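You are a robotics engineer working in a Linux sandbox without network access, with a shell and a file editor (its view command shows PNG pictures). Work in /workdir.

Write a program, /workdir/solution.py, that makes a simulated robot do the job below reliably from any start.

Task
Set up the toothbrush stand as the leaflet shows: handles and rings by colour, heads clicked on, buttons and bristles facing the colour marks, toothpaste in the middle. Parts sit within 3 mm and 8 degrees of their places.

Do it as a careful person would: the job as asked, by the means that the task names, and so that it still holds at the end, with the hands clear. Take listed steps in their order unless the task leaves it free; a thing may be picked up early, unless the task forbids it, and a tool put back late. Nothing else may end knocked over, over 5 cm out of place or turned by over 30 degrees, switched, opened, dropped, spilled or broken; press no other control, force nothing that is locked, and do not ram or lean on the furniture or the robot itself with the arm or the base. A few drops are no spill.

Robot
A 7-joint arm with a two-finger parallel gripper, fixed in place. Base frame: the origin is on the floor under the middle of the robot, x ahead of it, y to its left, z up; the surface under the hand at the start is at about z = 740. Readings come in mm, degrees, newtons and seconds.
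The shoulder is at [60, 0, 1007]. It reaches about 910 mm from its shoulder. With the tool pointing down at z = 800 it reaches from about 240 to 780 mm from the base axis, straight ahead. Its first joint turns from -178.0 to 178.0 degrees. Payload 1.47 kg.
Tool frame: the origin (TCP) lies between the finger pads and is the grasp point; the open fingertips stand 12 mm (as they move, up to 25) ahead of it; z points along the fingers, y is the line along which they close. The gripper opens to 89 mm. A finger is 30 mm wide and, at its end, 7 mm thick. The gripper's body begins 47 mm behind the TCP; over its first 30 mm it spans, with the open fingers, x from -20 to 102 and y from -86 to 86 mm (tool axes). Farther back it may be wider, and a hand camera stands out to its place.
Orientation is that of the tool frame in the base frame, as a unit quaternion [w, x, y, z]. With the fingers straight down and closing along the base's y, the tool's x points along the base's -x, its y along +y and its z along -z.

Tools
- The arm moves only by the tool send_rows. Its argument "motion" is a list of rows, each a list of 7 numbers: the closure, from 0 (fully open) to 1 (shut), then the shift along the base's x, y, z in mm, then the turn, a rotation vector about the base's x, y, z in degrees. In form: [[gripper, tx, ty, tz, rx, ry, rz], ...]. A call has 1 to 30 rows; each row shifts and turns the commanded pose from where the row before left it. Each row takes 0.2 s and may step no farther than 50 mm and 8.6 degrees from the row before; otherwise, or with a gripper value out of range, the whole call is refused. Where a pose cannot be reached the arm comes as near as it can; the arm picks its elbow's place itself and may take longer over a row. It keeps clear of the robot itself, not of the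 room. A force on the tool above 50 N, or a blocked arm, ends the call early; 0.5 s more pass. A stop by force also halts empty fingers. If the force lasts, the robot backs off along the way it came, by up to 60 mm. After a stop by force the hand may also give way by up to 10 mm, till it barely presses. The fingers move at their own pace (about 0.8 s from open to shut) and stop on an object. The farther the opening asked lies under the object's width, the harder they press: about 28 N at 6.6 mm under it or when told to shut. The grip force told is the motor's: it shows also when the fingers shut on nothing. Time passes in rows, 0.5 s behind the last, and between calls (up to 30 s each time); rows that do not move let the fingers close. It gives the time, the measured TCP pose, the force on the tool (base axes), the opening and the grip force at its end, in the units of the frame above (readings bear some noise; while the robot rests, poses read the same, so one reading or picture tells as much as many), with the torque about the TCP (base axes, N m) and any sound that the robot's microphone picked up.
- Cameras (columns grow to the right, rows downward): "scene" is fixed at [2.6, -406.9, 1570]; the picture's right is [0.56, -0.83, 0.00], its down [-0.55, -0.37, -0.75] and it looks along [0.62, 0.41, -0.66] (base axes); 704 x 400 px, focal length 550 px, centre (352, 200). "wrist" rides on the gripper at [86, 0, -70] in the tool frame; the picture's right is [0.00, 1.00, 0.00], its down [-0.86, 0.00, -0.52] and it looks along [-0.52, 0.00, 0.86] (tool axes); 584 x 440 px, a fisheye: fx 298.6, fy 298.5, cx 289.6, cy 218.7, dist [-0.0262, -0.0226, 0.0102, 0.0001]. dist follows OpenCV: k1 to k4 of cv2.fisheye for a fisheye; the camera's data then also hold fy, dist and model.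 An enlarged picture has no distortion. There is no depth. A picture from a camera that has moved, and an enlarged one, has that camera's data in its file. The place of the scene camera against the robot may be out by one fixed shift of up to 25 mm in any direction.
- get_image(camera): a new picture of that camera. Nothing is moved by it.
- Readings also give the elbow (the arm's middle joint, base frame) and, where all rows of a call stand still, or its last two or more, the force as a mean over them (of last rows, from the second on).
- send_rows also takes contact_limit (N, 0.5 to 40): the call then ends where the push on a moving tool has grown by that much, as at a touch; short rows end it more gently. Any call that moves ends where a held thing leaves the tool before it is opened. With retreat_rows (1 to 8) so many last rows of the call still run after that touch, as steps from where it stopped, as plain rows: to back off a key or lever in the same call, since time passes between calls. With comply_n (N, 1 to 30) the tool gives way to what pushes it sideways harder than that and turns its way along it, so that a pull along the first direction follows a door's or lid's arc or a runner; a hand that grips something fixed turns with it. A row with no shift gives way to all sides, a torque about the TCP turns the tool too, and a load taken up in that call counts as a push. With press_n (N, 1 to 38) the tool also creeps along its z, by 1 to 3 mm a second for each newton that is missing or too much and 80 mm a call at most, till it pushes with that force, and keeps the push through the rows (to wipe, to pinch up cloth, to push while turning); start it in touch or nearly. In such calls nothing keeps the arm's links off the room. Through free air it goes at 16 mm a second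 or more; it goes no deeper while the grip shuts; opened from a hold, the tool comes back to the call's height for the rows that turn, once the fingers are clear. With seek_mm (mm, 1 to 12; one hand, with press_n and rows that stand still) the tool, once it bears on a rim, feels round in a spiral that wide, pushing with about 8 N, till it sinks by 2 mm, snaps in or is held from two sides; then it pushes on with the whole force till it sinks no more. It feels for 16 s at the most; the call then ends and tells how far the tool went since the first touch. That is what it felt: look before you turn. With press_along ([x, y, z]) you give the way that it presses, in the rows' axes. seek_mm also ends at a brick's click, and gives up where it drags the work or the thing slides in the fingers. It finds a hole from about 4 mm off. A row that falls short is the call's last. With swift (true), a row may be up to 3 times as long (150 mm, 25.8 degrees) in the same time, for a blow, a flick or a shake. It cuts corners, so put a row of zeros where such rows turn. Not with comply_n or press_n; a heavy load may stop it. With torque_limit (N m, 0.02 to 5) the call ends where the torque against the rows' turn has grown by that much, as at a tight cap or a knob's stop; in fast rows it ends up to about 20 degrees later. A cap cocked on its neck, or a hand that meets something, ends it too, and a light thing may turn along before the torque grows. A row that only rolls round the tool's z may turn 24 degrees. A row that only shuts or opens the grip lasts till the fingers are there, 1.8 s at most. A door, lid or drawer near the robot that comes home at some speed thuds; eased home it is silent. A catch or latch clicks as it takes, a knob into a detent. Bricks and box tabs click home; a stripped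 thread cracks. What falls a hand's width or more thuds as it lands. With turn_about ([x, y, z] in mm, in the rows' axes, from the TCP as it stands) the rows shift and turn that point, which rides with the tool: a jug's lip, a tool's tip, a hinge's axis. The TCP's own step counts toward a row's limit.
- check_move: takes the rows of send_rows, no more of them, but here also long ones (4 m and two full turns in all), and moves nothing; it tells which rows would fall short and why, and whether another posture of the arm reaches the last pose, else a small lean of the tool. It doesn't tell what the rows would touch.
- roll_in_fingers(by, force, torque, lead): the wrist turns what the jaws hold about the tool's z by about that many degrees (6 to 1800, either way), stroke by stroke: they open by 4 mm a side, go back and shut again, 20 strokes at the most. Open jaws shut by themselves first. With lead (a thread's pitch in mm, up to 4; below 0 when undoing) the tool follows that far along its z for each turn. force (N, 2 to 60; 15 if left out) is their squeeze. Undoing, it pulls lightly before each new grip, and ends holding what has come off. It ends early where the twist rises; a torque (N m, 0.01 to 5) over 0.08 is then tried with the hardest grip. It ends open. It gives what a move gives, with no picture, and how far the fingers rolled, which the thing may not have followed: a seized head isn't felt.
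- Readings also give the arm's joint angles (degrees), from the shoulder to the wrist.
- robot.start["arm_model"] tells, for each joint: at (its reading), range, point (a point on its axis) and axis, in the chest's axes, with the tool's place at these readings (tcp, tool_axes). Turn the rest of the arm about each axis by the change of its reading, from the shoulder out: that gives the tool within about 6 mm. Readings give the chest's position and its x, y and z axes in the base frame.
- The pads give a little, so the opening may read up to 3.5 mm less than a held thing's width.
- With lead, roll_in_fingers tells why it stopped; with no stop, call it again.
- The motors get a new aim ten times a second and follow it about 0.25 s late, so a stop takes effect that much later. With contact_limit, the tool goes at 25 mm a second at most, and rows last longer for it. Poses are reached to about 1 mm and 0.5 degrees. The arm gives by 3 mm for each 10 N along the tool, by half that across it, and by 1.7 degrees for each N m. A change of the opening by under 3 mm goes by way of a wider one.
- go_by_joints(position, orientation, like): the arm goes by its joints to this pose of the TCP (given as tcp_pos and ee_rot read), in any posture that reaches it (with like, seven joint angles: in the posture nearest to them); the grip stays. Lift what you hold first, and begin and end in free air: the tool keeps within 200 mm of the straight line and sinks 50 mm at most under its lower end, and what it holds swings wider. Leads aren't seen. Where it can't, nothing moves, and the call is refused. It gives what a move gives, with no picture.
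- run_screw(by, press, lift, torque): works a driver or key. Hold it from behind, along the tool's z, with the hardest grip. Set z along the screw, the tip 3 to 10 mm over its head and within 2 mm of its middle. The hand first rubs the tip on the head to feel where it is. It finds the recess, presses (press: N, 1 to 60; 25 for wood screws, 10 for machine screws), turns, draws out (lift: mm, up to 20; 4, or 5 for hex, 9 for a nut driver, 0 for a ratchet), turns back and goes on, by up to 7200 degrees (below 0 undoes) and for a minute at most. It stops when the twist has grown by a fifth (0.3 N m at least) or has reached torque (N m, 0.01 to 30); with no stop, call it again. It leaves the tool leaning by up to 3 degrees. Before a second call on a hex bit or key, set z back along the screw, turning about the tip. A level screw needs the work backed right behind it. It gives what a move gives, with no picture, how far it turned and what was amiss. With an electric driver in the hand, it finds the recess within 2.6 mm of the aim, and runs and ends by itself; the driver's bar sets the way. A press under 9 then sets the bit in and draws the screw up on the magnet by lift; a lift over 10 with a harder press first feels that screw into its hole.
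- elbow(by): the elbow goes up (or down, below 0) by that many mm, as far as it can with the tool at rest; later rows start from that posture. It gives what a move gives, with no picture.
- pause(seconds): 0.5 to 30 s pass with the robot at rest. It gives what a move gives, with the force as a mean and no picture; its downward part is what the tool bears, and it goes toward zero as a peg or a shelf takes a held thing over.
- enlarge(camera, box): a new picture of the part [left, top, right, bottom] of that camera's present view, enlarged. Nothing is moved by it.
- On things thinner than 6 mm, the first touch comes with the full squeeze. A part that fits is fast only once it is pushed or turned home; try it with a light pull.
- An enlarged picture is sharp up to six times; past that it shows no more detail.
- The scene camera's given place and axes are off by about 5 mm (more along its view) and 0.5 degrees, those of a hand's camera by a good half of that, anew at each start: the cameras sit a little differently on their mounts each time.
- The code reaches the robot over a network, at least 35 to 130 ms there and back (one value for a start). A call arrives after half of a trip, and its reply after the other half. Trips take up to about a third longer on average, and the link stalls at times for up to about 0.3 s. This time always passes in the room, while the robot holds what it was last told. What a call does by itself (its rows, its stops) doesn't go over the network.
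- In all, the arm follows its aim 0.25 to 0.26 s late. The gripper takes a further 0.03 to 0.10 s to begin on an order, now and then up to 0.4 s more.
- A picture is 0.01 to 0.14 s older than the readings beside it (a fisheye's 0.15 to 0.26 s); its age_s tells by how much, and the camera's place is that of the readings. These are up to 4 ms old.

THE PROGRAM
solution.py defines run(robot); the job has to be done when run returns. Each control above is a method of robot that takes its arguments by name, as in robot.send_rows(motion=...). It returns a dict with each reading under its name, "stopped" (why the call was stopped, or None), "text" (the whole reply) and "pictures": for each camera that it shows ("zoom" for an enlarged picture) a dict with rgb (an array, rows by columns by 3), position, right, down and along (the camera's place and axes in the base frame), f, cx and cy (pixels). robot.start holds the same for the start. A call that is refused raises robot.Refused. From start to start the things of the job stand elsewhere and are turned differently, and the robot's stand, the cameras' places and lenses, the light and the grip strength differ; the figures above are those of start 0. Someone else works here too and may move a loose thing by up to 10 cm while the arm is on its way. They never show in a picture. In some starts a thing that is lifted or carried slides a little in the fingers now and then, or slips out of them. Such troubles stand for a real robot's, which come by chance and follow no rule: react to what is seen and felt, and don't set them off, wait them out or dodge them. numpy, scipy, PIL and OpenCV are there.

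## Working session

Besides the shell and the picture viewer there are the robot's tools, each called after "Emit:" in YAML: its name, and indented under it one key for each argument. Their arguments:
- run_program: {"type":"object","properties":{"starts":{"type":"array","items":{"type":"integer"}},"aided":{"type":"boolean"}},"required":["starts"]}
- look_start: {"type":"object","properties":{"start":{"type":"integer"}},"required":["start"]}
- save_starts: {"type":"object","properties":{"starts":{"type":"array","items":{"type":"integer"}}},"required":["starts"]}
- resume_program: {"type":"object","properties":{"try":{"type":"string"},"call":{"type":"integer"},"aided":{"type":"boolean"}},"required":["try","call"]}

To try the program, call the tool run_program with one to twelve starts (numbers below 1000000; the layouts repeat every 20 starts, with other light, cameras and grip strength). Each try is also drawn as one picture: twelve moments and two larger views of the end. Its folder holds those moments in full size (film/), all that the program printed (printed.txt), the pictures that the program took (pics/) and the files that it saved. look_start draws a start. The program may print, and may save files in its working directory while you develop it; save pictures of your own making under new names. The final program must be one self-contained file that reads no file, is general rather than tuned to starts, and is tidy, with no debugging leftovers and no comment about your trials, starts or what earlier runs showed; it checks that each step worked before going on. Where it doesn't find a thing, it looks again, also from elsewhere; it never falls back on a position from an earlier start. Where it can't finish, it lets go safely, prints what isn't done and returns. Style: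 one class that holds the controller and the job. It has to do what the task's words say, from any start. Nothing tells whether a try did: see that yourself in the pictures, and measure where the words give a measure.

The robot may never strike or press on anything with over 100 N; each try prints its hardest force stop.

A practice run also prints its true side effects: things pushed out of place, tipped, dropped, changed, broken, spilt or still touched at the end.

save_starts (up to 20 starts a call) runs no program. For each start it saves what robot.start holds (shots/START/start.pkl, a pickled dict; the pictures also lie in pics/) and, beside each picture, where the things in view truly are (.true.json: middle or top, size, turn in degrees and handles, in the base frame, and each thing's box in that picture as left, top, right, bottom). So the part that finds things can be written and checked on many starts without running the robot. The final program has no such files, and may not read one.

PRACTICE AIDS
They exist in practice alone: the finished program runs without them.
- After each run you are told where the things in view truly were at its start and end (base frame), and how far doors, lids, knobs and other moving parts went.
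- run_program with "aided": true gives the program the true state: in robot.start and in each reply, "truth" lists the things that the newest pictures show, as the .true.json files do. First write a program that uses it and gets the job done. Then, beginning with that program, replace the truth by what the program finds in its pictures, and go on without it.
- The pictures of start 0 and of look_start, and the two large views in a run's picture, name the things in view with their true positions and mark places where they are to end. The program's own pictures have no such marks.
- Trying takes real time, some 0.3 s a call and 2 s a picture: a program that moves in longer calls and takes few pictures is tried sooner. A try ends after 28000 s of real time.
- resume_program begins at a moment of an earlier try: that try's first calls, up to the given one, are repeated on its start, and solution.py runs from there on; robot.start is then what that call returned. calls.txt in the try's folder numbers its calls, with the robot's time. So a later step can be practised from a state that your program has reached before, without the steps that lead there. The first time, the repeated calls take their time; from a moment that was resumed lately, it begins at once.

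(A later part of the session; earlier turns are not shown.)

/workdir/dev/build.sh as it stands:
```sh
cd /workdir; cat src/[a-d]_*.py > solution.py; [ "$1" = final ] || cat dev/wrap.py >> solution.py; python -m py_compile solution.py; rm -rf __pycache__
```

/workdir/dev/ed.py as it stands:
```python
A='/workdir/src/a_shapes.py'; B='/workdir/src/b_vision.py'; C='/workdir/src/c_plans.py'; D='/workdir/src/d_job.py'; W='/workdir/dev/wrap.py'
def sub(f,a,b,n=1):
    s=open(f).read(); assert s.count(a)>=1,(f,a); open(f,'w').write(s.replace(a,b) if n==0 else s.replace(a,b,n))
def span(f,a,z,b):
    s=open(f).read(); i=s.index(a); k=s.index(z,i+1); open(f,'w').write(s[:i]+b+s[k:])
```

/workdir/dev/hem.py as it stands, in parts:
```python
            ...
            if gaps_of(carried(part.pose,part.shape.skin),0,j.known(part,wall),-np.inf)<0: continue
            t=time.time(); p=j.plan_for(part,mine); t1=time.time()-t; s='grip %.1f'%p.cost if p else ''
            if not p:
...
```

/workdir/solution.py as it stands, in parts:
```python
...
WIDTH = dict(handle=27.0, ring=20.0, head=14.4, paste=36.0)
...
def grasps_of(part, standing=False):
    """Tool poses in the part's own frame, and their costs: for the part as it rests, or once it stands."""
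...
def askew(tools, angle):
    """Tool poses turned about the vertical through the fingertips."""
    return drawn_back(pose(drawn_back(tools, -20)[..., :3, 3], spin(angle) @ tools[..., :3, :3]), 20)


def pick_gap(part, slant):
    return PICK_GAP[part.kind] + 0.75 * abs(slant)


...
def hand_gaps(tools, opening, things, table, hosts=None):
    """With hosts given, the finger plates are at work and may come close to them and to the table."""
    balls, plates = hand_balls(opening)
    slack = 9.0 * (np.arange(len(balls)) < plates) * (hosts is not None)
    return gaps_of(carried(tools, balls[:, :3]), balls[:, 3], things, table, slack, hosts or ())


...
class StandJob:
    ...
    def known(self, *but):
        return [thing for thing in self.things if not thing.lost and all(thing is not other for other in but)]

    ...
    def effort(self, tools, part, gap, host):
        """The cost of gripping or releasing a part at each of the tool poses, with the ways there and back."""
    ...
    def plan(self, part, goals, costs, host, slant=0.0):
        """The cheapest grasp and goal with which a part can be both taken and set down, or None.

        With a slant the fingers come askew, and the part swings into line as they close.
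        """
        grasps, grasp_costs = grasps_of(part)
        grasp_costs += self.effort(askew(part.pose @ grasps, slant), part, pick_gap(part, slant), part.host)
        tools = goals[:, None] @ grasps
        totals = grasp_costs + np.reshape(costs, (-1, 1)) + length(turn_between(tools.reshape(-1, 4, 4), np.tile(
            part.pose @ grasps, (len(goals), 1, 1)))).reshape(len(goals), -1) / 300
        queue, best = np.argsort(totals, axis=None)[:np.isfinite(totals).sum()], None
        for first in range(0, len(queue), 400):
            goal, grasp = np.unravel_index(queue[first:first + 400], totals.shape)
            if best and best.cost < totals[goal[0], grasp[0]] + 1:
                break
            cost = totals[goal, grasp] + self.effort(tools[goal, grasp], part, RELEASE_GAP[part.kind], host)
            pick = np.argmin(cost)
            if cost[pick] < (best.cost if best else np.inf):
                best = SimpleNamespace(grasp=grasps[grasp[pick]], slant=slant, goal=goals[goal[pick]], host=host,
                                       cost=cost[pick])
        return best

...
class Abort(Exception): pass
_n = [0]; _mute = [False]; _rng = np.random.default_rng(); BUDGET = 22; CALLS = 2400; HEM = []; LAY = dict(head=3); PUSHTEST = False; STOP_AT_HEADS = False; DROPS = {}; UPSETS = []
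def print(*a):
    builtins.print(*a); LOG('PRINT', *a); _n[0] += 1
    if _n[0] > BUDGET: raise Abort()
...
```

```bash
cd /workdir; python - <<'E'
exec(open('/workdir/dev/ed.py').read())
sub(D,'''        With a slant the fingers come askew, and the part swings into line as they close.
        """
        grasps, grasp_costs = grasps_of(part)
        grasp_costs += self.effort(askew(part.pose @ grasps, slant), part, pick_gap(part, slant), part.host)
''','''        With a slant the fingers come askew and wide open. They need room to close, and swing the part into line.
        """
        grasps, grasp_costs = grasps_of(part)
        picks = askew(part.pose @ grasps, slant)
        grasp_costs += self.effort(picks, part, pick_gap(part, slant), part.host)
        for gap in np.linspace(0, pick_gap(part, slant), 7) if slant else ():
            grasp_costs[hand_gaps(picks, WIDTH[part.kind] + gap, self.known(part), self.table) < 1.5] = np.inf
''')
sub(W,"LAY = dict(head=3); PUSHTEST","LAY = {}; PUSHTEST")
E
export OMP_NUM_THREADS=1 OPENBLAS_NUM_THREADS=1; sh dev/build.sh final; sed -i "s/s='grip %.1f'%p.cost if p else ''/s='grip %.1f slant %d ytilt %.2f'%(p.cost,p.slant,(part.pose@p.grasp)[2,1]) if p else ''/" dev/hem.py; (timeout 200 python dev/hem.py 1 4 7 12 > /tmp/h1.txt 2>&1 &  timeout 200 python dev/hem.py 2 0 9 15 > /tmp/h2.txt 2>&1; wait); cat /tmp/h1.txt /tmp/h2.txt | grep -v 'slant 0'; grep -c grip /tmp/h1.txt /tmp/h2.txt; awk 'length>120' solution.py; python -m pyflakes solution.py 2>&1 | head
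```

```text
4 handle stand x 92 side -1 ang 172 [ 719. -142.  754.] grip 15.4 slant 60 ytilt 0.21 3s 0s
4 head stand x -132 side -1 ang 210 [504. -81. 747.] PUSH station 60 away 40 lean 20 wallgap 0.7 2s 7s
4 head stand x 81 side 1 ang 165 [747. -21. 749.] PUSH station -4 away 8 lean 43 wallgap 6.9 1s 5s
4 head stand x -102 side -1 ang 0 [537. -74. 747.] PUSH station 77 away 12 lean 21 wallgap 4.3 2s 6s
4 head stand x 70 side 1 ang 188 [735. -22. 749.] PUSH station -4 away 8 lean 35 wallgap 13.4 1s 6s
7 head stand x 8 side 1 ang 15 [668.   9. 747.] PUSH station -4 away 22 lean 40 wallgap 2.8 2s 7s
7 head stand x 99 side -1 ang 0 [584. 131. 747.] PUSH station -4 away 8 lean 21 wallgap 2.6 2s 7s
7 head rack x -49 side 1 ang 165 [704. -98. 747.] PUSH station 75 away 18 lean 1 wallgap 6.2 2s 6s
12 handle stand x 41 side 1 ang 188 [619. -60. 754.] grip 18.1 slant 30 ytilt 0.21 2s 0s
12 head stand x -61 side 1 ang 195 [721. -57. 747.] grip 17.0 slant 60 ytilt 0.00 1s 0s
12 head stand x 111 side -1 ang 0 [552.  59. 747.] PUSH station -4 away 19 lean 31 wallgap 8.1 2s 8s
12 head stand x 49 side 1 ang 165 [611. -58. 749.] PUSH station -6 away 10 lean 45 wallgap 0.6 2s 7s
0 handle leaflet x 113 side -1 ang 8 [ 818. -299.  754.] grip 15.7 slant 60 ytilt 0.00 2s 0s
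0 handle stand x 64 side -1 ang 172 [691. 100. 754.] grip 16.7 slant -60 ytilt -0.21 4s 0s
0 head stand x 44 side 1 ang 180 [730. 211. 749.] PUSH station 76 away 10 lean 64 wallgap 5.0 1s 3s
0 head stand x -19 side 1 ang 8 [678. 248. 747.] PUSH station -3 away 19 lean 50 wallgap 5.0 2s 5s
0 head rack x 65 side 1 ang 15 [ 786. -114.  747.] PUSH station 76 away 8 lean 30 wallgap 23.8 2s 5s
9 head stand x 5 side 1 ang 30 [633. -51. 747.] PUSH station 69 away 31 lean 37 wallgap 8.9 2s 7s
9 head stand x -17 side 1 ang 195 [648. -70. 747.] PUSH station -3 away 23 lean 4 wallgap 6.9 2s 7s
9 head stand x -1 side -1 ang 30 [765. -10. 747.] PUSH station 74 away 7 lean 45 wallgap 4.3 1s 3s
9 head stand x 6 side 1 ang 30 [631. -51. 749.] PUSH station 67 away 36 lean 11 wallgap 8.8 2s 7s
9 paste stand x 57 side -1 ang 180 [738.  42. 758.] PUSH station -3 away 17 lean 38 wallgap 13.4 3s 2s
15 handle stand x -92 side -1 ang -8 [622. -57. 754.] grip 20.6 slant -30 ytilt 0.21 2s 0s
15 head stand x -134 side 1 ang 30 [610.  89. 749.] grip 17.6 slant 60 ytilt 0.00 1s 0s
15 head stand x -14 side 1 ang -8 [725.  54. 747.] PUSH station -3 away 27 lean 13 wallgap 4.0 1s 6s
15 head stand x 122 side 1 ang 210 [860.  33. 747.] NONE 1s 3s
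15 head stand x 33 side 1 ang 180 [770.  37. 749.] PUSH station -3 away 12 lean 54 wallgap 6.7 1s 5s
/tmp/h1.txt:15
/tmp/h2.txt:12
python3.13: No module named pyflakes
```

```bash
cd /workdir; python - <<'E'
import re,glob,collections
res=collections.Counter()
for f in sorted(glob.glob('runs/*/log.txt')):
    L=[l for l in open(f).read().split('\n') if not l.startswith('   .')]
    for i,l in enumerate(L):
        m=re.match(r'PLAN (?:\w+ )?(head|handle|paste|ring) to .*slant (-?\d+)',l)
        if m and m.group(2)!='0' and L[i-1].startswith('G '):
            nxt=[x for x in L[i+1:i+4] if x[0] in 'HP'][:1]
            res[(m.group(1),abs(int(m.group(2))),'held' if nxt and nxt[0][0]=='H' else (nxt or ['?'])[0][15:50])]+=1
for k,v in sorted(res.items()): print(k,v)
E
cat > /tmp/unused.py <<'E'
import ast,re
src=open('/workdir/solution.py').read(); t=ast.parse(src)
names=set()
for n in ast.walk(t):
    if isinstance(n,ast.FunctionDef): names.add(n.name)
for n in t.body:
    if isinstance(n,ast.Assign):
        for x in ast.walk(n.targets[0]):
            if isinstance(x,ast.Name): names.add(x.id)
    if isinstance(n,(ast.Import,ast.ImportFrom)):
        for a in n.names: names.add((a.asname or a.name).split('.')[0])
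print([n for n in names if len(re.findall(r'\b'+n+r'\b',src))<2])
E
python /tmp/unused.py; grep -n 'open(\|pickle\|truth\|LOG' solution.py; head -30 solution.py
```

```text
('head', 30, 'held') 1
('head', 30, "the arm can't reach so far.") 1
('head', 30, 'the head is no longer where it was.') 1
('head', 30, 'the head slipped out of the fingers') 1
('head', 60, 'held') 2
('head', 60, 'the arm fell short of its aim.') 3
('head', 60, 'the fingers met something on their ') 2
('head', 60, 'the fingers missed the head.') 1
('head', 60, 'the head slipped out of the fingers') 1
('ring', 30, 'held') 2
('ring', 60, 'the fingers missed the red ring.') 2
['run', '__init__']
"""Sets up the toothbrush stand: handles, rings, heads, then the toothpaste.

Every thing is a known shape whose pose is found with the wrist camera: first by
a search over colours, then by fitting its outline to enlarged pictures. Grasps
and paths are chosen with a model of the arm and the hand. Lengths are in mm,
angles in degrees, and poses are 4 x 4 matrices in the base frame.
"""
from functools import lru_cache
from types import SimpleNamespace

import cv2
import numpy as np
from scipy.optimize import linear_sum_assignment
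from scipy.spatial import ConvexHull
from scipy.spatial.transform import Rotation

# --------------------------------------------------------------------------- poses

UP = np.array([0.0, 0.0, 1.0])


def pose(position=(0, 0, 0), rotation=np.eye(3)):
    """One pose, or a stack of them."""
    position, rotation = np.asarray(position, float), np.asarray(rotation, float)
    result = np.zeros(np.broadcast_shapes(position.shape[:-1], rotation.shape[:-2]) + (4, 4))
    result[..., :3, :3], result[..., :3, 3], result[..., 3, 3] = rotation, position, 1
    return result


def turn(vector):
```

```bash
cd /workdir; cp -r src src_035; cp solution.py dev/solution_035.py; tail -3 solution.py
```

```text
def run(robot):
    StandJob(robot).work()
```

Emit:
run_program:
  starts: [130,131,132,133,134,135]

```text
start 130: the program ran to its end; ended at 964 s after 638 calls; force stops 0; side effects: none; picture: runs/035_start130/film.png
truly, at the start (base frame, mm): toothbrush stand middle [749.0, 77.0, 766.0], turned -159.0 degrees; toothpaste dispenser middle [684.0, -398.0, 811.0], turned -141.0 degrees; red toothbrush handle middle [615.0, 360.0, 824.0], turned -54.0 degrees; red ring middle [654.0, -92.0, 744.0], turned 148.0 degrees; teal toothbrush handle middle [491.0, 235.0, 824.0], turned -142.0 degrees; teal ring middle [538.0, -79.0, 744.0], turned -97.0 degrees; purple toothbrush handle middle [812.0, 294.0, 824.0], turned -113.0 degrees; purple ring middle [559.0, -161.0, 744.0], turned -90.0 degrees; orange toothbrush handle middle [749.0, 271.0, 824.0], turned -65.0 degrees; orange ring middle [523.0, 47.0, 744.0], turned -81.0 degrees; brush head middle [717.0, -125.0, 786.0], turned -93.0 degrees; brush head middle [715.0, -171.0, 786.0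], turned -93.0 degrees; brush head middle [713.0, -217.0, 786.0], turned -93.0 degrees; brush head middle [711.0, -263.0, 786.0], turned -93.0 degrees
truly, at the end (base frame, mm): toothbrush stand middle [749.0, 77.0, 766.0], turned -159.0 degrees; toothpaste dispenser middle [750.0, 78.0, 833.0], turned -138.0 degrees; red toothbrush handle middle [869.0, 123.0, 846.0], turned -159.0 degrees; red ring middle [870.0, 122.0, 906.0], turned 121.0 degrees; teal toothbrush handle middle [810.0, 101.0, 846.0], turned -159.0 degrees; teal ring middle [810.0, 101.0, 906.0], turned -143.0 degrees; purple toothbrush handle middle [688.0, 54.0, 846.0], turned -159.0 degrees; purple ring middle [687.0, 54.0, 906.0], turned -98.0 degrees; orange toothbrush handle middle [630.0, 32.0, 846.0], turned -160.0 degrees; orange ring middle [629.0, 32.0, 906.0], turned -60.0 degrees; brush head middle [869.0, 124.0, 947.0], turned -160.0 degrees; brush head middle [629.0, 34.0, 947.0], turned -157.0 degrees; brush head middle [687.0, 56.0, 947.0], turned -159.0 degrees; brush head middle [810.0, 102.0, 947.0], turned -159.0 degrees
Setback: the purple ring is no longer where it was.
The stand is set up.

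start 131: the program ran to its end; ended at 1091 s after 693 calls; force stops 0; side effects: none; picture: runs/035_start131/film.png
truly, at the start (base frame, mm): toothbrush stand middle [752.0, 35.0, 766.0], turned 87.0 degrees; toothpaste dispenser middle [620.0, -135.0, 811.0], turned -50.0 degrees; red toothbrush handle middle [524.0, 339.0, 824.0], turned -95.0 degrees; red ring middle [484.0, -313.0, 744.0], turned 97.0 degrees; teal toothbrush handle middle [633.0, 146.0, 824.0], turned -90.0 degrees; teal ring middle [520.0, -26.0, 744.0], turned 91.0 degrees; purple toothbrush handle middle [598.0, 336.0, 824.0], turned -103.0 degrees; purple ring middle [446.0, -194.0, 744.0], turned 77.0 degrees; orange toothbrush handle middle [607.0, 98.0, 824.0], turned -87.0 degrees; orange ring middle [501.0, -216.0, 744.0], turned 154.0 degrees; brush head middle [699.0, -251.0, 786.0], turned -111.0 degrees; brush head middle [682.0, -294.0, 786.0], turned -111.0 degrees; brush head middle [666.0, -337.0, 786.0], turned -111.0 degrees; brush head middle [650.0, -380.0, 786.0], turned -111.0 degrees
truly, at the end (base frame, mm): toothbrush stand middle [752.0, 35.0, 766.0], turned 87.0 degrees; toothpaste dispenser middle [752.0, 35.0, 833.0], turned -80.0 degrees; red toothbrush handle middle [746.0, -92.0, 846.0], turned 87.0 degrees; red ring middle [747.0, -92.0, 906.0], turned 98.0 degrees; teal toothbrush handle middle [749.0, -30.0, 846.0], turned 87.0 degrees; teal ring middle [749.0, -29.0, 906.0], turned 70.0 degrees; purple toothbrush handle middle [756.0, 101.0, 846.0], turned 87.0 degrees; purple ring middle [756.0, 101.0, 906.0], turned 66.0 degrees; orange toothbrush handle middle [758.0, 164.0, 846.0], turned 87.0 degrees; orange ring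 middle [757.0, 164.0, 906.0], turned 137.0 degrees; brush head middle [759.0, 163.0, 947.0], turned 87.0 degrees; brush head middle [757.0, 101.0, 947.0], turned 87.0 degrees; brush head middle [748.0, -92.0, 947.0], turned 87.0 degrees; brush head middle [750.0, -30.0, 947.0], turned 87.0 degrees; brush head rack middle [676.0, -316.0, 751.0], turned -111.0 degrees
The stand is set up.

start 132: the program ran to its end; ended at 1034 s after 646 calls; force stops 0; side effects: none; picture: runs/035_start132/film.png
truly, at the start (base frame, mm): toothbrush stand middle [661.0, 3.0, 766.0], turned 179.0 degrees; toothpaste dispenser middle [770.0, -297.0, 811.0], turned 86.0 degrees; red toothbrush handle middle [733.0, 136.0, 824.0], turned -63.0 degrees; red ring middle [583.0, -437.0, 744.0], turned -41.0 degrees; teal toothbrush handle middle [551.0, 185.0, 824.0], turned -90.0 degrees; teal ring middle [551.0, -289.0, 744.0], turned -43.0 degrees; purple toothbrush handle middle [701.0, 225.0, 824.0], turned -126.0 degrees; purple ring middle [588.0, -247.0, 744.0], turned 164.0 degrees; orange toothbrush handle middle [631.0, 163.0, 824.0], turned -112.0 degrees; orange ring middle [659.0, -133.0, 744.0], turned -117.0 degrees; brush head middle [649.0, -281.0, 786.0], turned -70.0 degrees; brush head middle [665.0, -324.0, 786.0], turned -70.0 degrees; brush head middle [681.0, -367.0, 786.0], turned -70.0 degrees; brush head middle [697.0, -410.0, 786.0], turned -70.0 degrees
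truly, at the end (base frame, mm): toothbrush stand middle [661.0, 3.0, 766.0], turned 179.0 degrees; toothpaste dispenser middle [661.0, 3.0, 833.0], turned 61.0 degrees; red toothbrush handle middle [788.0, 1.0, 846.0], turned 178.0 degrees; red ring middle [787.0, 1.0, 906.0], turned -37.0 degrees; teal toothbrush handle middle [727.0, 2.0, 846.0], turned -178.0 degrees; teal ring middle [727.0, 2.0, 906.0], turned -42.0 degrees; purple toothbrush handle middle [595.0, 3.0, 846.0], turned -180.0 degrees; purple ring middle [595.0, 3.0, 906.0], turned 163.0 degrees; orange toothbrush handle middle [534.0, 4.0, 846.0], turned -179.0 degrees; orange ring middle [534.0, 4.0, 906.0], turned -117.0 degrees; brush head middle [788.0, 3.0, 947.0], turned 179.0 degrees; brush head middle [727.0, 4.0, 947.0], turned 179.0 degrees; brush head middle [595.0, 5.0, 947.0], turned 177.0 degrees; brush head middle [534.0, 6.0, 947.0], turned 180.0 degrees
The stand is set up.

start 133: the program ran to its end; ended at 855 s after 543 calls; force stops 0; side effects: none; picture: runs/035_start133/film.png
truly, at the start (base frame, mm): toothbrush stand middle [693.0, -2.0, 766.0], turned 76.0 degrees; toothpaste dispenser middle [758.0, -281.0, 811.0], turned -65.0 degrees; red toothbrush handle middle [731.0, 261.0, 824.0], turned -48.0 degrees; red ring middle [514.0, -236.0, 744.0], turned 84.0 degrees; teal toothbrush handle middle [471.0, 188.0, 824.0], turned -103.0 degrees; teal ring middle [564.0, -57.0, 744.0], turned 80.0 degrees; purple toothbrush handle middle [652.0, 287.0, 824.0], turned -135.0 degrees; purple ring middle [537.0, -134.0, 744.0], turned 88.0 degrees; orange toothbrush handle middle [571.0, 191.0, 824.0], turned -98.0 degrees; orange ring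 middle [459.0, 19.0, 744.0], turned -119.0 degrees; brush head middle [605.0, -247.0, 786.0], turned -73.0 degrees; brush head middle [618.0, -291.0, 786.0], turned -73.0 degrees; brush head middle [632.0, -335.0, 786.0], turned -73.0 degrees; brush head middle [645.0, -379.0, 786.0], turned -73.0 degrees; brush head rack middle [627.0, -312.0, 751.0], turned -73.0 degrees
truly, at the end (base frame, mm): toothbrush stand middle [693.0, -2.0, 766.0], turned 76.0 degrees; toothpaste dispenser middle [693.0, -2.0, 833.0], turned -90.0 degrees; red toothbrush handle middle [663.0, -127.0, 846.0], turned 75.0 degrees; red ring middle [664.0, -127.0, 906.0], turned 81.0 degrees; teal toothbrush handle middle [678.0, -67.0, 846.0], turned 76.0 degrees; teal ring middle [678.0, -67.0, 906.0], turned 76.0 degrees; purple toothbrush handle middle [709.0, 61.0, 846.0], turned 77.0 degrees; purple ring middle [710.0, 61.0, 906.0], turned 84.0 degrees; orange toothbrush handle middle [724.0, 122.0, 846.0], turned 78.0 degrees; orange ring middle [724.0, 122.0, 906.0], turned -143.0 degrees; brush head middle [726.0, 121.0, 947.0], turned 76.0 degrees; brush head middle [711.0, 61.0, 947.0], turned 75.0 degrees; brush head middle [679.0, -68.0, 947.0], turned 76.0 degrees; brush head middle [665.0, -127.0, 947.0], turned 76.0 degrees
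The stand is set up.

start 134: the program ran to its end; ended at 1137 s after 745 calls; force stops 0; side effects: none; picture: runs/035_start134/film.png
truly, at the start (base frame, mm): toothbrush stand middle [716.0, 85.0, 766.0], turned 173.0 degrees; toothpaste dispenser middle [444.0, -203.0, 811.0], turned -27.0 degrees; red toothbrush handle middle [620.0, 428.0, 824.0], turned -39.0 degrees; red ring middle [511.0, -276.0, 744.0], turned 156.0 degrees; teal toothbrush handle middle [488.0, 226.0, 824.0], turned -71.0 degrees; teal ring middle [599.0, -35.0, 744.0], turned -68.0 degrees; purple toothbrush handle middle [619.0, 340.0, 824.0], turned -139.0 degrees; purple ring middle [615.0, -195.0, 744.0], turned 13.0 degrees; orange toothbrush handle middle [670.0, 283.0, 824.0], turned -88.0 degrees; orange ring middle [651.0, -80.0, 744.0], turned -86.0 degrees; brush head middle [722.0, -198.0, 786.0], turned -83.0 degrees; brush head middle [727.0, -244.0, 786.0], turned -83.0 degrees; brush head middle [733.0, -290.0, 786.0], turned -83.0 degrees; brush head middle [739.0, -335.0, 786.0], turned -83.0 degrees; brush head rack middle [732.0, -267.0, 751.0], turned -83.0 degrees
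truly, at the end (base frame, mm): toothbrush stand middle [716.0, 85.0, 766.0], turned 173.0 degrees; toothpaste dispenser middle [716.0, 86.0, 833.0], turned 12.0 degrees; red toothbrush handle middle [844.0, 70.0, 846.0], turned 173.0 degrees; red ring middle [844.0, 71.0, 906.0], turned 167.0 degrees; teal toothbrush handle middle [781.0, 78.0, 846.0], turned 175.0 degrees; teal ring middle [781.0, 78.0, 906.0], turned -110.0 degrees; purple toothbrush handle middle [650.0, 94.0, 846.0], turned 175.0 degrees; purple ring middle [650.0, 94.0, 906.0], turned 16.0 degrees; orange toothbrush handle middle [589.0, 101.0, 846.0], turned 174.0 degrees; orange ring middle [589.0, 100.0, 906.0], turned -90.0 degrees; brush head middle [844.0, 72.0, 947.0], turned 173.0 degrees; brush head middle [781.0, 79.0, 947.0], turned 174.0 degrees; brush head middle [589.0, 102.0, 947.0], turned 174.0 degrees; brush head middle [650.0, 96.0, 947.0], turned 173.0 degrees; brush head rack middle [731.0, -267.0, 751.0], turned -83.0 degrees
Setback: the red ring is no longer where it was.
The stand is set up.

start 135: the program ran to its end; ended at 931 s after 616 calls; force stops 0; side effects: none; picture: runs/035_start135/film.png
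truly, at the start (base frame, mm): toothbrush stand middle [727.0, -6.0, 766.0], turned -12.0 degrees; toothpaste dispenser middle [496.0, -399.0, 811.0], turned 74.0 degrees; red toothbrush handle middle [725.0, 238.0, 824.0], turned -65.0 degrees; red ring middle [475.0, -239.0, 744.0], turned 161.0 degrees; teal toothbrush handle middle [503.0, 141.0, 824.0], turned -141.0 degrees; teal ring middle [481.0, -19.0, 744.0], turned 155.0 degrees; purple toothbrush handle middle [854.0, 300.0, 824.0], turned -127.0 degrees; purple ring middle [506.0, -193.0, 744.0], turned -76.0 degrees; orange toothbrush handle middle [609.0, 227.0, 824.0], turned -101.0 degrees; orange ring middle [579.0, -128.0, 744.0], turned -127.0 degrees; brush head middle [729.0, -170.0, 786.0], turned -118.0 degrees; brush head middle [708.0, -211.0, 786.0], turned -118.0 degrees; brush head middle [686.0, -252.0, 786.0], turned -118.0 degrees; brush head middle [665.0, -293.0, 786.0], turned -118.0 degrees
truly, at the end (base frame, mm): toothbrush stand middle [727.0, -6.0, 766.0], turned -12.0 degrees; toothpaste dispenser middle [726.0, -7.0, 833.0], turned 143.0 degrees; red toothbrush handle middle [601.0, 20.0, 846.0], turned -9.0 degrees; red ring middle [601.0, 20.0, 906.0], turned 167.0 degrees; teal toothbrush handle middle [662.0, 7.0, 846.0], turned -11.0 degrees; teal ring middle [662.0, 8.0, 906.0], turned 122.0 degrees; purple toothbrush handle middle [792.0, -20.0, 846.0], turned -10.0 degrees; purple ring middle [792.0, -20.0, 906.0], turned -81.0 degrees; orange toothbrush handle middle [852.0, -34.0, 846.0], turned -13.0 degrees; orange ring middle [852.0, -34.0, 906.0], turned -145.0 degrees; brush head middle [852.0, -35.0, 947.0], turned -12.0 degrees; brush head middle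 [791.0, -22.0, 947.0], turned -12.0 degrees; brush head middle [662.0, 6.0, 947.0], turned -11.0 degrees; brush head middle [601.0, 19.0, 947.0], turned -15.0 degrees; brush head rack middle [698.0, -233.0, 751.0], turned -117.0 degrees
The stand is set up.
```

Emit:
run_program:
  starts: [136,137,138,139,144,146]

```text
start 136: the program ran to its end; ended at 941 s after 589 calls; force stops 0; side effects: none; picture: runs/036_start136/film.png
truly, at the start (base frame, mm): toothbrush stand middle [698.0, 45.0, 766.0], turned 49.0 degrees; toothpaste dispenser middle [488.0, -258.0, 811.0], turned -104.0 degrees; red toothbrush handle middle [586.0, 322.0, 824.0], turned -40.0 degrees; red ring middle [584.0, -362.0, 744.0], turned -71.0 degrees; teal toothbrush handle middle [475.0, 215.0, 824.0], turned -144.0 degrees; teal ring middle [607.0, -189.0, 744.0], turned 163.0 degrees; purple toothbrush handle middle [642.0, 303.0, 824.0], turned -81.0 degrees; purple ring middle [545.0, -198.0, 744.0], turned 121.0 degrees; orange toothbrush handle middle [767.0, 233.0, 824.0], turned -87.0 degrees; orange ring middle [472.0, -137.0, 744.0], turned 76.0 degrees; brush head middle [666.0, -221.0, 786.0], turned -89.0 degrees; brush head middle [667.0, -267.0, 786.0], turned -89.0 degrees; brush head middle [668.0, -313.0, 786.0], turned -89.0 degrees; brush head middle [669.0, -359.0, 786.0], turned -89.0 degrees
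truly, at the end (base frame, mm): toothbrush stand middle [698.0, 45.0, 766.0], turned 49.0 degrees; toothpaste dispenser middle [699.0, 45.0, 833.0], turned -60.0 degrees; red toothbrush handle middle [615.0, -52.0, 846.0], turned 48.0 degrees; red ring middle [615.0, -52.0, 906.0], turned -67.0 degrees; teal toothbrush handle middle [655.0, -5.0, 846.0], turned 48.0 degrees; teal ring middle [655.0, -5.0, 906.0], turned 163.0 degrees; purple toothbrush handle middle [741.0, 94.0, 846.0], turned 48.0 degrees; purple ring middle [741.0, 94.0, 906.0], turned 164.0 degrees; orange toothbrush handle middle [781.0, 142.0, 846.0], turned 53.0 degrees; orange ring middle [782.0, 142.0, 906.0], turned 60.0 degrees; brush head middle [782.0, 140.0, 947.0], turned 49.0 degrees; brush head middle [742.0, 93.0, 947.0], turned 48.0 degrees; brush head middle [656.0, -6.0, 947.0], turned 50.0 degrees; brush head middle [616.0, -53.0, 947.0], turned 49.0 degrees
The stand is set up.

start 137: the program ran to its end; ended at 1291 s after 788 calls; force stops 0; side effects: none; picture: runs/036_start137/film.png
truly, at the start (base frame, mm): toothbrush stand middle [648.0, 47.0, 766.0], turned -164.0 degrees; toothpaste dispenser middle [860.0, -17.0, 811.0], turned -135.0 degrees; red toothbrush handle middle [599.0, 372.0, 824.0], turned -67.0 degrees; red ring middle [675.0, -336.0, 744.0], turned 107.0 degrees; teal toothbrush handle middle [564.0, 251.0, 824.0], turned -132.0 degrees; teal ring middle [537.0, -95.0, 744.0], turned 7.0 degrees; purple toothbrush handle middle [833.0, 288.0, 824.0], turned -126.0 degrees; purple ring middle [567.0, -323.0, 744.0], turned 164.0 degrees; orange toothbrush handle middle [756.0, 271.0, 824.0], turned -112.0 degrees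; orange ring middle [497.0, -143.0, 744.0], turned -82.0 degrees; brush head middle [649.0, -139.0, 786.0], turned -78.0 degrees; brush head middle [659.0, -184.0, 786.0], turned -78.0 degrees; brush head middle [669.0, -229.0, 786.0], turned -78.0 degrees; brush head middle [678.0, -274.0, 786.0], turned -78.0 degrees; brush head rack middle [665.0, -206.0, 751.0], turned -78.0 degrees
truly, at the end (base frame, mm): toothbrush stand middle [648.0, 47.0, 766.0], turned -164.0 degrees; toothpaste dispenser middle [648.0, 47.0, 833.0], turned 86.0 degrees; red toothbrush handle middle [771.0, 84.0, 846.0], turned -168.0 degrees; red ring middle [772.0, 84.0, 906.0], turned 89.0 degrees; teal toothbrush handle middle [712.0, 66.0, 846.0], turned -164.0 degrees; teal ring middle [712.0, 66.0, 906.0], turned 2.0 degrees; purple toothbrush handle middle [585.0, 29.0, 846.0], turned -164.0 degrees; purple ring middle [586.0, 29.0, 906.0], turned 141.0 degrees; orange toothbrush handle middle [526.0, 11.0, 846.0], turned -161.0 degrees; orange ring middle [526.0, 11.0, 906.0], turned -86.0 degrees; brush head middle [585.0, 30.0, 947.0], turned -166.0 degrees; brush head middle [525.0, 13.0, 947.0], turned -164.0 degrees; brush head middle [711.0, 67.0, 947.0], turned -164.0 degrees; brush head middle [771.0, 86.0, 947.0], turned -164.0 degrees
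Setback: the head slipped out of the fingers.
Setback: the paste won't go in.
The stand is set up.

start 138: the program ran to its end; ended at 942 s after 595 calls; force stops 0; side effects: none; picture: runs/036_start138/film.png
truly, at the start (base frame, mm): toothbrush stand middle [755.0, -51.0, 766.0], turned 85.0 degrees; toothpaste dispenser middle [765.0, -291.0, 811.0], turned 38.0 degrees; red toothbrush handle middle [587.0, 245.0, 824.0], turned -90.0 degrees; red ring middle [459.0, -222.0, 744.0], turned -146.0 degrees; teal toothbrush handle middle [571.0, 80.0, 824.0], turned -97.0 degrees; teal ring middle [486.0, -159.0, 744.0], turned 164.0 degrees; purple toothbrush handle middle [736.0, 256.0, 824.0], turned -90.0 degrees; purple ring middle [486.0, -304.0, 744.0], turned 177.0 degrees; orange toothbrush handle middle [681.0, 233.0, 824.0], turned -44.0 degrees; orange ring middle [511.0, 38.0, 744.0], turned 169.0 degrees; brush head middle [603.0, -189.0, 786.0], turned -79.0 degrees; brush head middle [612.0, -234.0, 786.0], turned -79.0 degrees; brush head middle [620.0, -279.0, 786.0], turned -79.0 degrees; brush head middle [629.0, -324.0, 786.0], turned -79.0 degrees; brush head rack middle [618.0, -256.0, 751.0], turned -79.0 degrees
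truly, at the end (base frame, mm): toothbrush stand middle [755.0, -51.0, 766.0], turned 85.0 degrees; toothpaste dispenser middle [756.0, -52.0, 833.0], turned 38.0 degrees; red toothbrush handle middle [746.0, -179.0, 846.0], turned 86.0 degrees; red ring middle [746.0, -179.0, 906.0], turned 164.0 degrees; teal toothbrush handle middle [750.0, -117.0, 846.0], turned 86.0 degrees; teal ring middle [750.0, -116.0, 906.0], turned 132.0 degrees; purple toothbrush handle middle [761.0, 14.0, 846.0], turned 85.0 degrees; purple ring middle [761.0, 14.0, 906.0], turned -179.0 degrees; orange toothbrush handle middle [765.0, 76.0, 846.0], turned 86.0 degrees; orange ring middle [765.0, 76.0, 906.0], turned 124.0 degrees; brush head middle [767.0, 76.0, 947.0], turned 85.0 degrees; brush head middle [747.0, -179.0, 947.0], turned 85.0 degrees; brush head middle [762.0, 14.0, 947.0], turned 85.0 degrees; brush head middle [751.0, -117.0, 947.0], turned 86.0 degrees; brush head rack middle [617.0, -256.0, 751.0], turned -79.0 degrees
The stand is set up.

start 139: the program ran to its end; ended at 798 s after 552 calls; force stops 0; side effects: none; picture: runs/036_start139/film.png
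truly, at the start (base frame, mm): toothbrush stand middle [722.0, 3.0, 766.0], turned -89.0 degrees; toothpaste dispenser middle [624.0, 24.0, 811.0], turned -131.0 degrees; red toothbrush handle middle [618.0, 223.0, 824.0], turned -78.0 degrees; red ring middle [404.0, -222.0, 744.0], turned 92.0 degrees; teal toothbrush handle middle [552.0, 122.0, 824.0], turned -116.0 degrees; teal ring middle [528.0, -217.0, 744.0], turned -12.0 degrees; purple toothbrush handle middle [624.0, 303.0, 824.0], turned -128.0 degrees; purple ring middle [636.0, -156.0, 744.0], turned -22.0 degrees; orange toothbrush handle middle [624.0, 159.0, 824.0], turned -73.0 degrees; orange ring middle [489.0, 16.0, 744.0], turned -172.0 degrees; brush head middle [699.0, -202.0, 786.0], turned -87.0 degrees; brush head middle [701.0, -248.0, 786.0], turned -87.0 degrees; brush head middle [703.0, -294.0, 786.0], turned -87.0 degrees; brush head middle [705.0, -340.0, 786.0], turned -87.0 degrees
truly, at the end (base frame, mm): toothbrush stand middle [722.0, 3.0, 766.0], turned -89.0 degrees; toothpaste dispenser middle [722.0, 4.0, 833.0], turned -82.0 degrees; red toothbrush handle middle [720.0, 131.0, 846.0], turned -88.0 degrees; red ring middle [719.0, 131.0, 906.0], turned 89.0 degrees; teal toothbrush handle middle [721.0, 69.0, 846.0], turned -89.0 degrees; teal ring middle [721.0, 69.0, 906.0], turned -8.0 degrees; purple toothbrush handle middle [724.0, -63.0, 846.0], turned -89.0 degrees; purple ring middle [723.0, -63.0, 906.0], turned -17.0 degrees; orange toothbrush handle middle [724.0, -124.0, 846.0], turned -91.0 degrees; orange ring middle [724.0, -124.0, 906.0], turned -156.0 degrees; brush head middle [720.0, 69.0, 947.0], turned -86.0 degrees; brush head middle [722.0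, -63.0, 947.0], turned -89.0 degrees; brush head middle [718.0, 131.0, 947.0], turned -86.0 degrees; brush head middle [722.0, -124.0, 947.0], turned -90.0 degrees
The stand is set up.

start 144: the program ran to its end; ended at 943 s after 590 calls; force stops 0; side effects: none; picture: runs/036_start144/film.png
truly, at the start (base frame, mm): toothbrush stand middle [651.0, -54.0, 766.0], turned -18.0 degrees; toothpaste dispenser middle [537.0, -211.0, 811.0], turned 137.0 degrees; red toothbrush handle middle [723.0, 113.0, 824.0], turned -56.0 degrees; red ring middle [484.0, -422.0, 744.0], turned -101.0 degrees; teal toothbrush handle middle [524.0, 94.0, 824.0], turned -129.0 degrees; teal ring middle [735.0, -319.0, 744.0], turned 69.0 degrees; purple toothbrush handle middle [846.0, 195.0, 824.0], turned -139.0 degrees; purple ring middle [432.0, -317.0, 744.0], turned -26.0 degrees; orange toothbrush handle middle [712.0, 177.0, 824.0], turned -58.0 degrees; orange ring middle [602.0, -237.0, 744.0], turned 91.0 degrees; brush head middle [618.0, -330.0, 786.0], turned -86.0 degrees; brush head middle [620.0, -376.0, 786.0], turned -86.0 degrees; brush head middle [623.0, -422.0, 786.0], turned -86.0 degrees; brush head middle [626.0, -468.0, 786.0], turned -86.0 degrees; brush head rack middle [623.0, -399.0, 751.0], turned -86.0 degrees
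truly, at the end (base frame, mm): toothbrush stand middle [651.0, -54.0, 766.0], turned -18.0 degrees; toothpaste dispenser middle [652.0, -55.0, 833.0], turned 177.0 degrees; red toothbrush handle middle [530.0, -15.0, 846.0], turned -19.0 degrees; red ring middle [530.0, -15.0, 906.0], turned -79.0 degrees; teal toothbrush handle middle [589.0, -34.0, 846.0], turned -18.0 degrees; teal ring middle [589.0, -33.0, 906.0], turned 68.0 degrees; purple toothbrush handle middle [714.0, -74.0, 846.0], turned -19.0 degrees; purple ring middle [714.0, -74.0, 906.0], turned -23.0 degrees; orange toothbrush handle middle [774.0, -94.0, 846.0], turned -19.0 degrees; orange ring middle [774.0, -95.0, 906.0], turned -19.0 degrees; brush head middle [773.0, -96.0, 947.0], turned -18.0 degrees; brush head middle [714.0, -76.0, 947.0], turned -18.0 degrees; brush head middle [588.0, -36.0, 947.0], turned -18.0 degrees; brush head middle [529.0, -16.0, 947.0], turned -21.0 degrees; brush head rack middle [622.0, -400.0, 751.0], turned -86.0 degrees
The stand is set up.

start 146: the program ran to its end; ended at 775 s after 523 calls; force stops 0; side effects: none; picture: runs/036_start146/film.png
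truly, at the start (base frame, mm): toothbrush stand middle [717.0, 96.0, 766.0], turned -121.0 degrees; toothpaste dispenser middle [574.0, -164.0, 811.0], turned 1.0 degrees; red toothbrush handle middle [604.0, 422.0, 824.0], turned -109.0 degrees; red ring middle [592.0, -276.0, 744.0], turned 6.0 degrees; teal toothbrush handle middle [532.0, 367.0, 824.0], turned -70.0 degrees; teal ring middle [512.0, -59.0, 744.0], turned 31.0 degrees; purple toothbrush handle middle [615.0, 352.0, 824.0], turned -84.0 degrees; purple ring middle [473.0, -111.0, 744.0], turned 144.0 degrees; orange toothbrush handle middle [718.0, 378.0, 824.0], turned -42.0 degrees; orange ring middle [566.0, -105.0, 744.0], turned 106.0 degrees; brush head middle [685.0, -107.0, 786.0], turned -94.0 degrees; brush head middle [682.0, -153.0, 786.0], turned -94.0 degrees; brush head middle [679.0, -199.0, 786.0], turned -94.0 degrees; brush head middle [676.0, -245.0, 786.0], turned -94.0 degrees
truly, at the end (base frame, mm): toothbrush stand middle [717.0, 96.0, 766.0], turned -121.0 degrees; toothpaste dispenser middle [716.0, 95.0, 833.0], turned 29.0 degrees; red toothbrush handle middle [782.0, 205.0, 846.0], turned -120.0 degrees; red ring middle [782.0, 205.0, 906.0], turned 4.0 degrees; teal toothbrush handle middle [751.0, 153.0, 846.0], turned -122.0 degrees; teal ring middle [750.0, 153.0, 906.0], turned 11.0 degrees; purple toothbrush handle middle [683.0, 40.0, 846.0], turned -119.0 degrees; purple ring middle [683.0, 40.0, 906.0], turned 133.0 degrees; orange toothbrush handle middle [652.0, -14.0, 846.0], turned -122.0 degrees; orange ring middle [651.0, -14.0, 906.0], turned 110.0 degrees; brush head middle [650.0, -13.0, 947.0], turned -121.0 degrees; brush head middle [682.0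, 41.0, 947.0], turned -121.0 degrees; brush head middle [749.0, 154.0, 947.0], turned -121.0 degrees; brush head middle [781.0, 206.0, 947.0], turned -120.0 degrees
The stand is set up.
```

```bash
cd /workdir; cmp solution.py dev/solution_035.py && echo unchanged; grep -n '^SOCKETS' solution.py; python - <<'E'
import numpy as np
# stand; paste; handles (red, teal, purple, orange); rings; heads
R={130:((749,77,-159),(750,78),[(869,123,-159),(810,101,-159),(688,54,-159),(630,32,-160)],[(870,122),(810,101),(687,54),(629,32)],[(869,124,-160),(629,34,-157),(687,56,-159),(810,102,-159)]),
131:((752,35,87),(752,35),[(746,-92,87),(749,-30,87),(756,101,87),(758,164,87)],[(747,-92),(749,-29),(756,101),(757,164)],[(759,163,87),(757,101,87),(748,-92,87),(750,-30,87)]),
132:((661,3,179),(661,3),[(788,1,178),(727,2,-178),(595,3,-180),(534,4,-179)],[(787,1),(727,2),(595,3),(534,4)],[(788,3,179),(727,4,179),(595,5,177),(534,6,180)]),
133:((693,-2,76),(693,-2),[(663,-127,75),(678,-67,76),(709,61,77),(724,122,78)],[(664,-127),(678,-67),(710,61),(724,122)],[(726,121,76),(711,61,75),(679,-68,76),(665,-127,76)]),
134:((716,85,173),(716,86),[(844,70,173),(781,78,175),(650,94,175),(589,101,174)],[(844,71),(781,78),(650,94),(589,100)],[(844,72,173),(781,79,174),(589,102,174),(650,96,173)]),
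135:((727,-6,-12),(726,-7),[(601,20,-9),(662,7,-11),(792,-20,-10),(852,-34,-13)],[(601,20),(662,8),(792,-20),(852,-34)],[(852,-35,-12),(791,-22,-12),(662,6,-11),(601,19,-15)]),
136:((698,45,49),(699,45),[(615,-52,48),(655,-5,48),(741,94,48),(781,142,53)],[(615,-52),(655,-5),(741,94),(782,142)],[(782,140,49),(742,93,48),(656,-6,50),(616,-53,49)]),
137:((648,47,-164),(648,47),[(771,84,-168),(712,66,-164),(585,29,-164),(526,11,-161)],[(772,84),(712,66),(586,29),(526,11)],[(585,30,-166),(525,13,-164),(711,67,-164),(771,86,-164)]),
138:((755,-51,85),(756,-52),[(746,-179,86),(750,-117,86),(761,14,85),(765,76,86)],[(746,-179),(750,-116),(761,14),(765,76)],[(767,76,85),(747,-179,85),(762,14,85),(751,-117,86)]),
139:((722,3,-89),(722,4),[(720,131,-88),(721,69,-89),(724,-63,-89),(724,-124,-91)],[(719,131),(721,69),(723,-63),(724,-124)],[(720,69,-86),(722,-63,-89),(718,131,-86),(722,-124,-90)]),
144:((651,-54,-18),(652,-55),[(530,-15,-19),(589,-34,-18),(714,-74,-19),(774,-94,-19)],[(530,-15),(589,-33),(714,-74),(774,-95)],[(773,-96,-18),(714,-76,-18),(588,-36,-18),(529,-16,-21)]),
146:((717,96,-121),(716,95),[(782,205,-120),(751,153,-122),(683,40,-119),(652,-14,-122)],[(782,205),(750,153),(683,40),(651,-14)],[(650,-13,-121),(682,41,-121),(749,154,-121),(781,206,-120)])}
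n=np.linalg.norm; w=lambda a:abs((a+180)%360-180)
for k,(s,p,H,Ri,He) in R.items():
    H,Ri,He=map(np.array,(H,Ri,He)); a=np.radians(s[2]); S=s[:2]+np.outer([-128,-66,66,128],[np.cos(a),np.sin(a)])
    print(k,'handle %.1f ring-on-handle %.1f head-on-handle %.1f paste %.1f mm; yaw %d %d'%(n(H[:,:2]-S,axis=1).max(),n(Ri-H[:,:2],axis=1).max(),n(He[:,None,:2]-H[:,:2],axis=2).min(1).max(),n(np.subtract(p,s[:2])),w(H[:,2]-s[2]).max(),w(He[:,2]-s[2]).max()))
E
tail -150 runs/036_start137/calls.txt | grep -c . ; head -3 runs/036_start137/calls.txt | cut -c1-200
```

```text
unchanged
91:SOCKETS = (-127.4, -65.7, 65.7, 127.4)
130 handle 1.0 ring-on-handle 1.4 head-on-handle 2.2 paste 1.4 mm; yaw 1 2
131 handle 1.4 ring-on-handle 1.0 head-on-handle 2.0 paste 0.0 mm; yaw 0 0
132 handle 1.6 ring-on-handle 1.0 head-on-handle 2.0 paste 0.0 mm; yaw 3 2
133 handle 1.4 ring-on-handle 1.0 head-on-handle 2.2 paste 0.0 mm; yaw 2 1
134 handle 1.2 ring-on-handle 1.0 head-on-handle 2.0 paste 1.0 mm; yaw 2 1
135 handle 1.4 ring-on-handle 1.0 head-on-handle 2.2 paste 1.4 mm; yaw 3 3
136 handle 1.1 ring-on-handle 1.0 head-on-handle 2.2 paste 1.0 mm; yaw 4 1
137 handle 1.7 ring-on-handle 1.0 head-on-handle 2.2 paste 0.0 mm; yaw 4 2
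138 handle 2.2 ring-on-handle 1.0 head-on-handle 2.0 paste 1.4 mm; yaw 1 1
139 handle 1.0 ring-on-handle 1.0 head-on-handle 2.0 paste 1.0 mm; yaw 2 3
144 handle 1.3 ring-on-handle 1.0 head-on-handle 2.2 paste 1.4 mm; yaw 1 3
146 handle 1.2 ring-on-handle 1.0 head-on-handle 2.2 paste 1.4 mm; yaw 2 1
150
1 1.6 s send_rows
2 5.1 s go_by_joints
3 6.1 s send_rows
```

View /workdir/runs/036_start137/film.png

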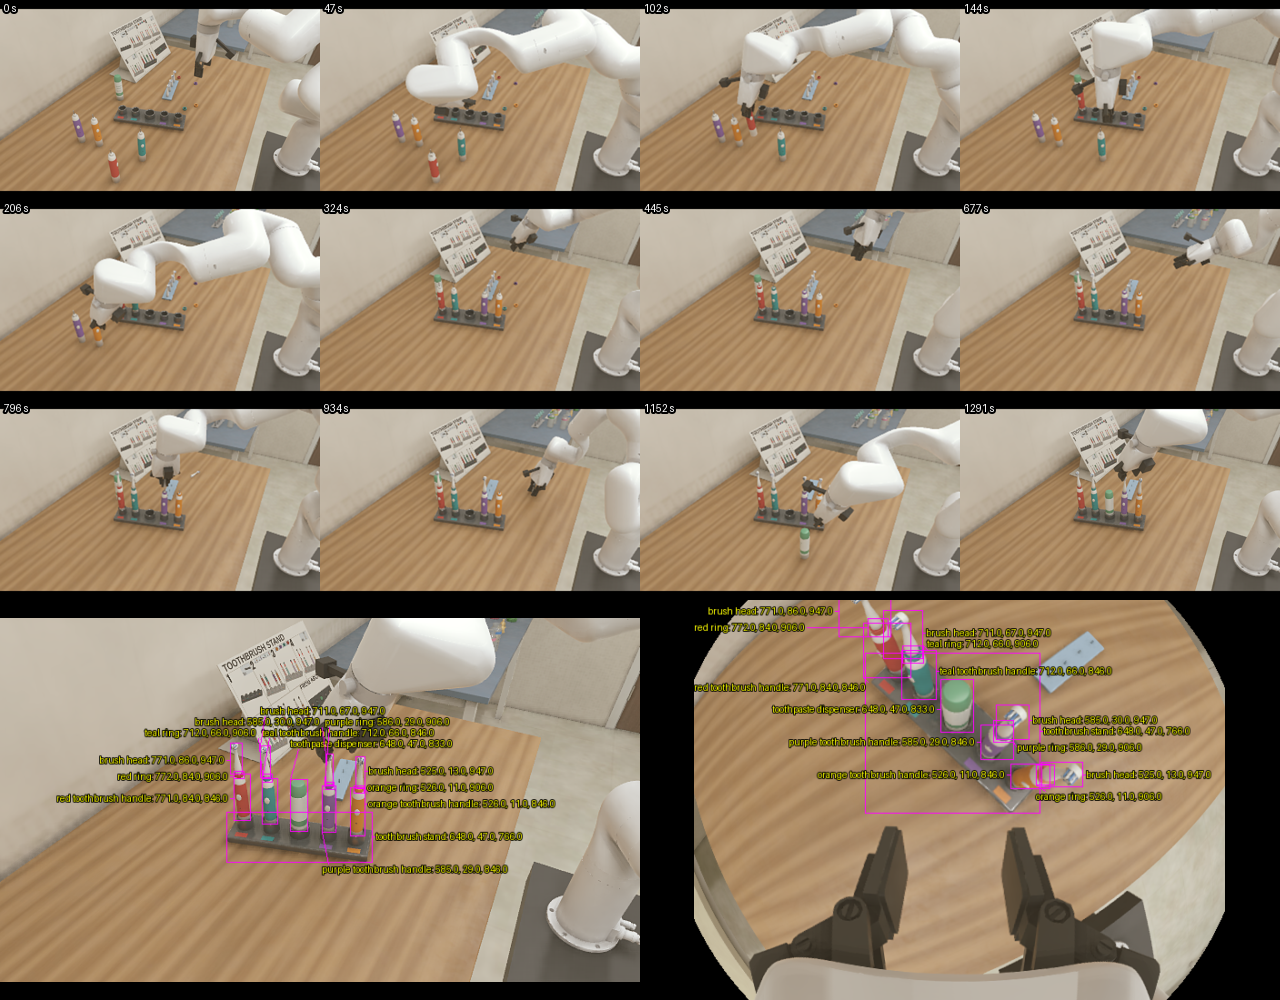

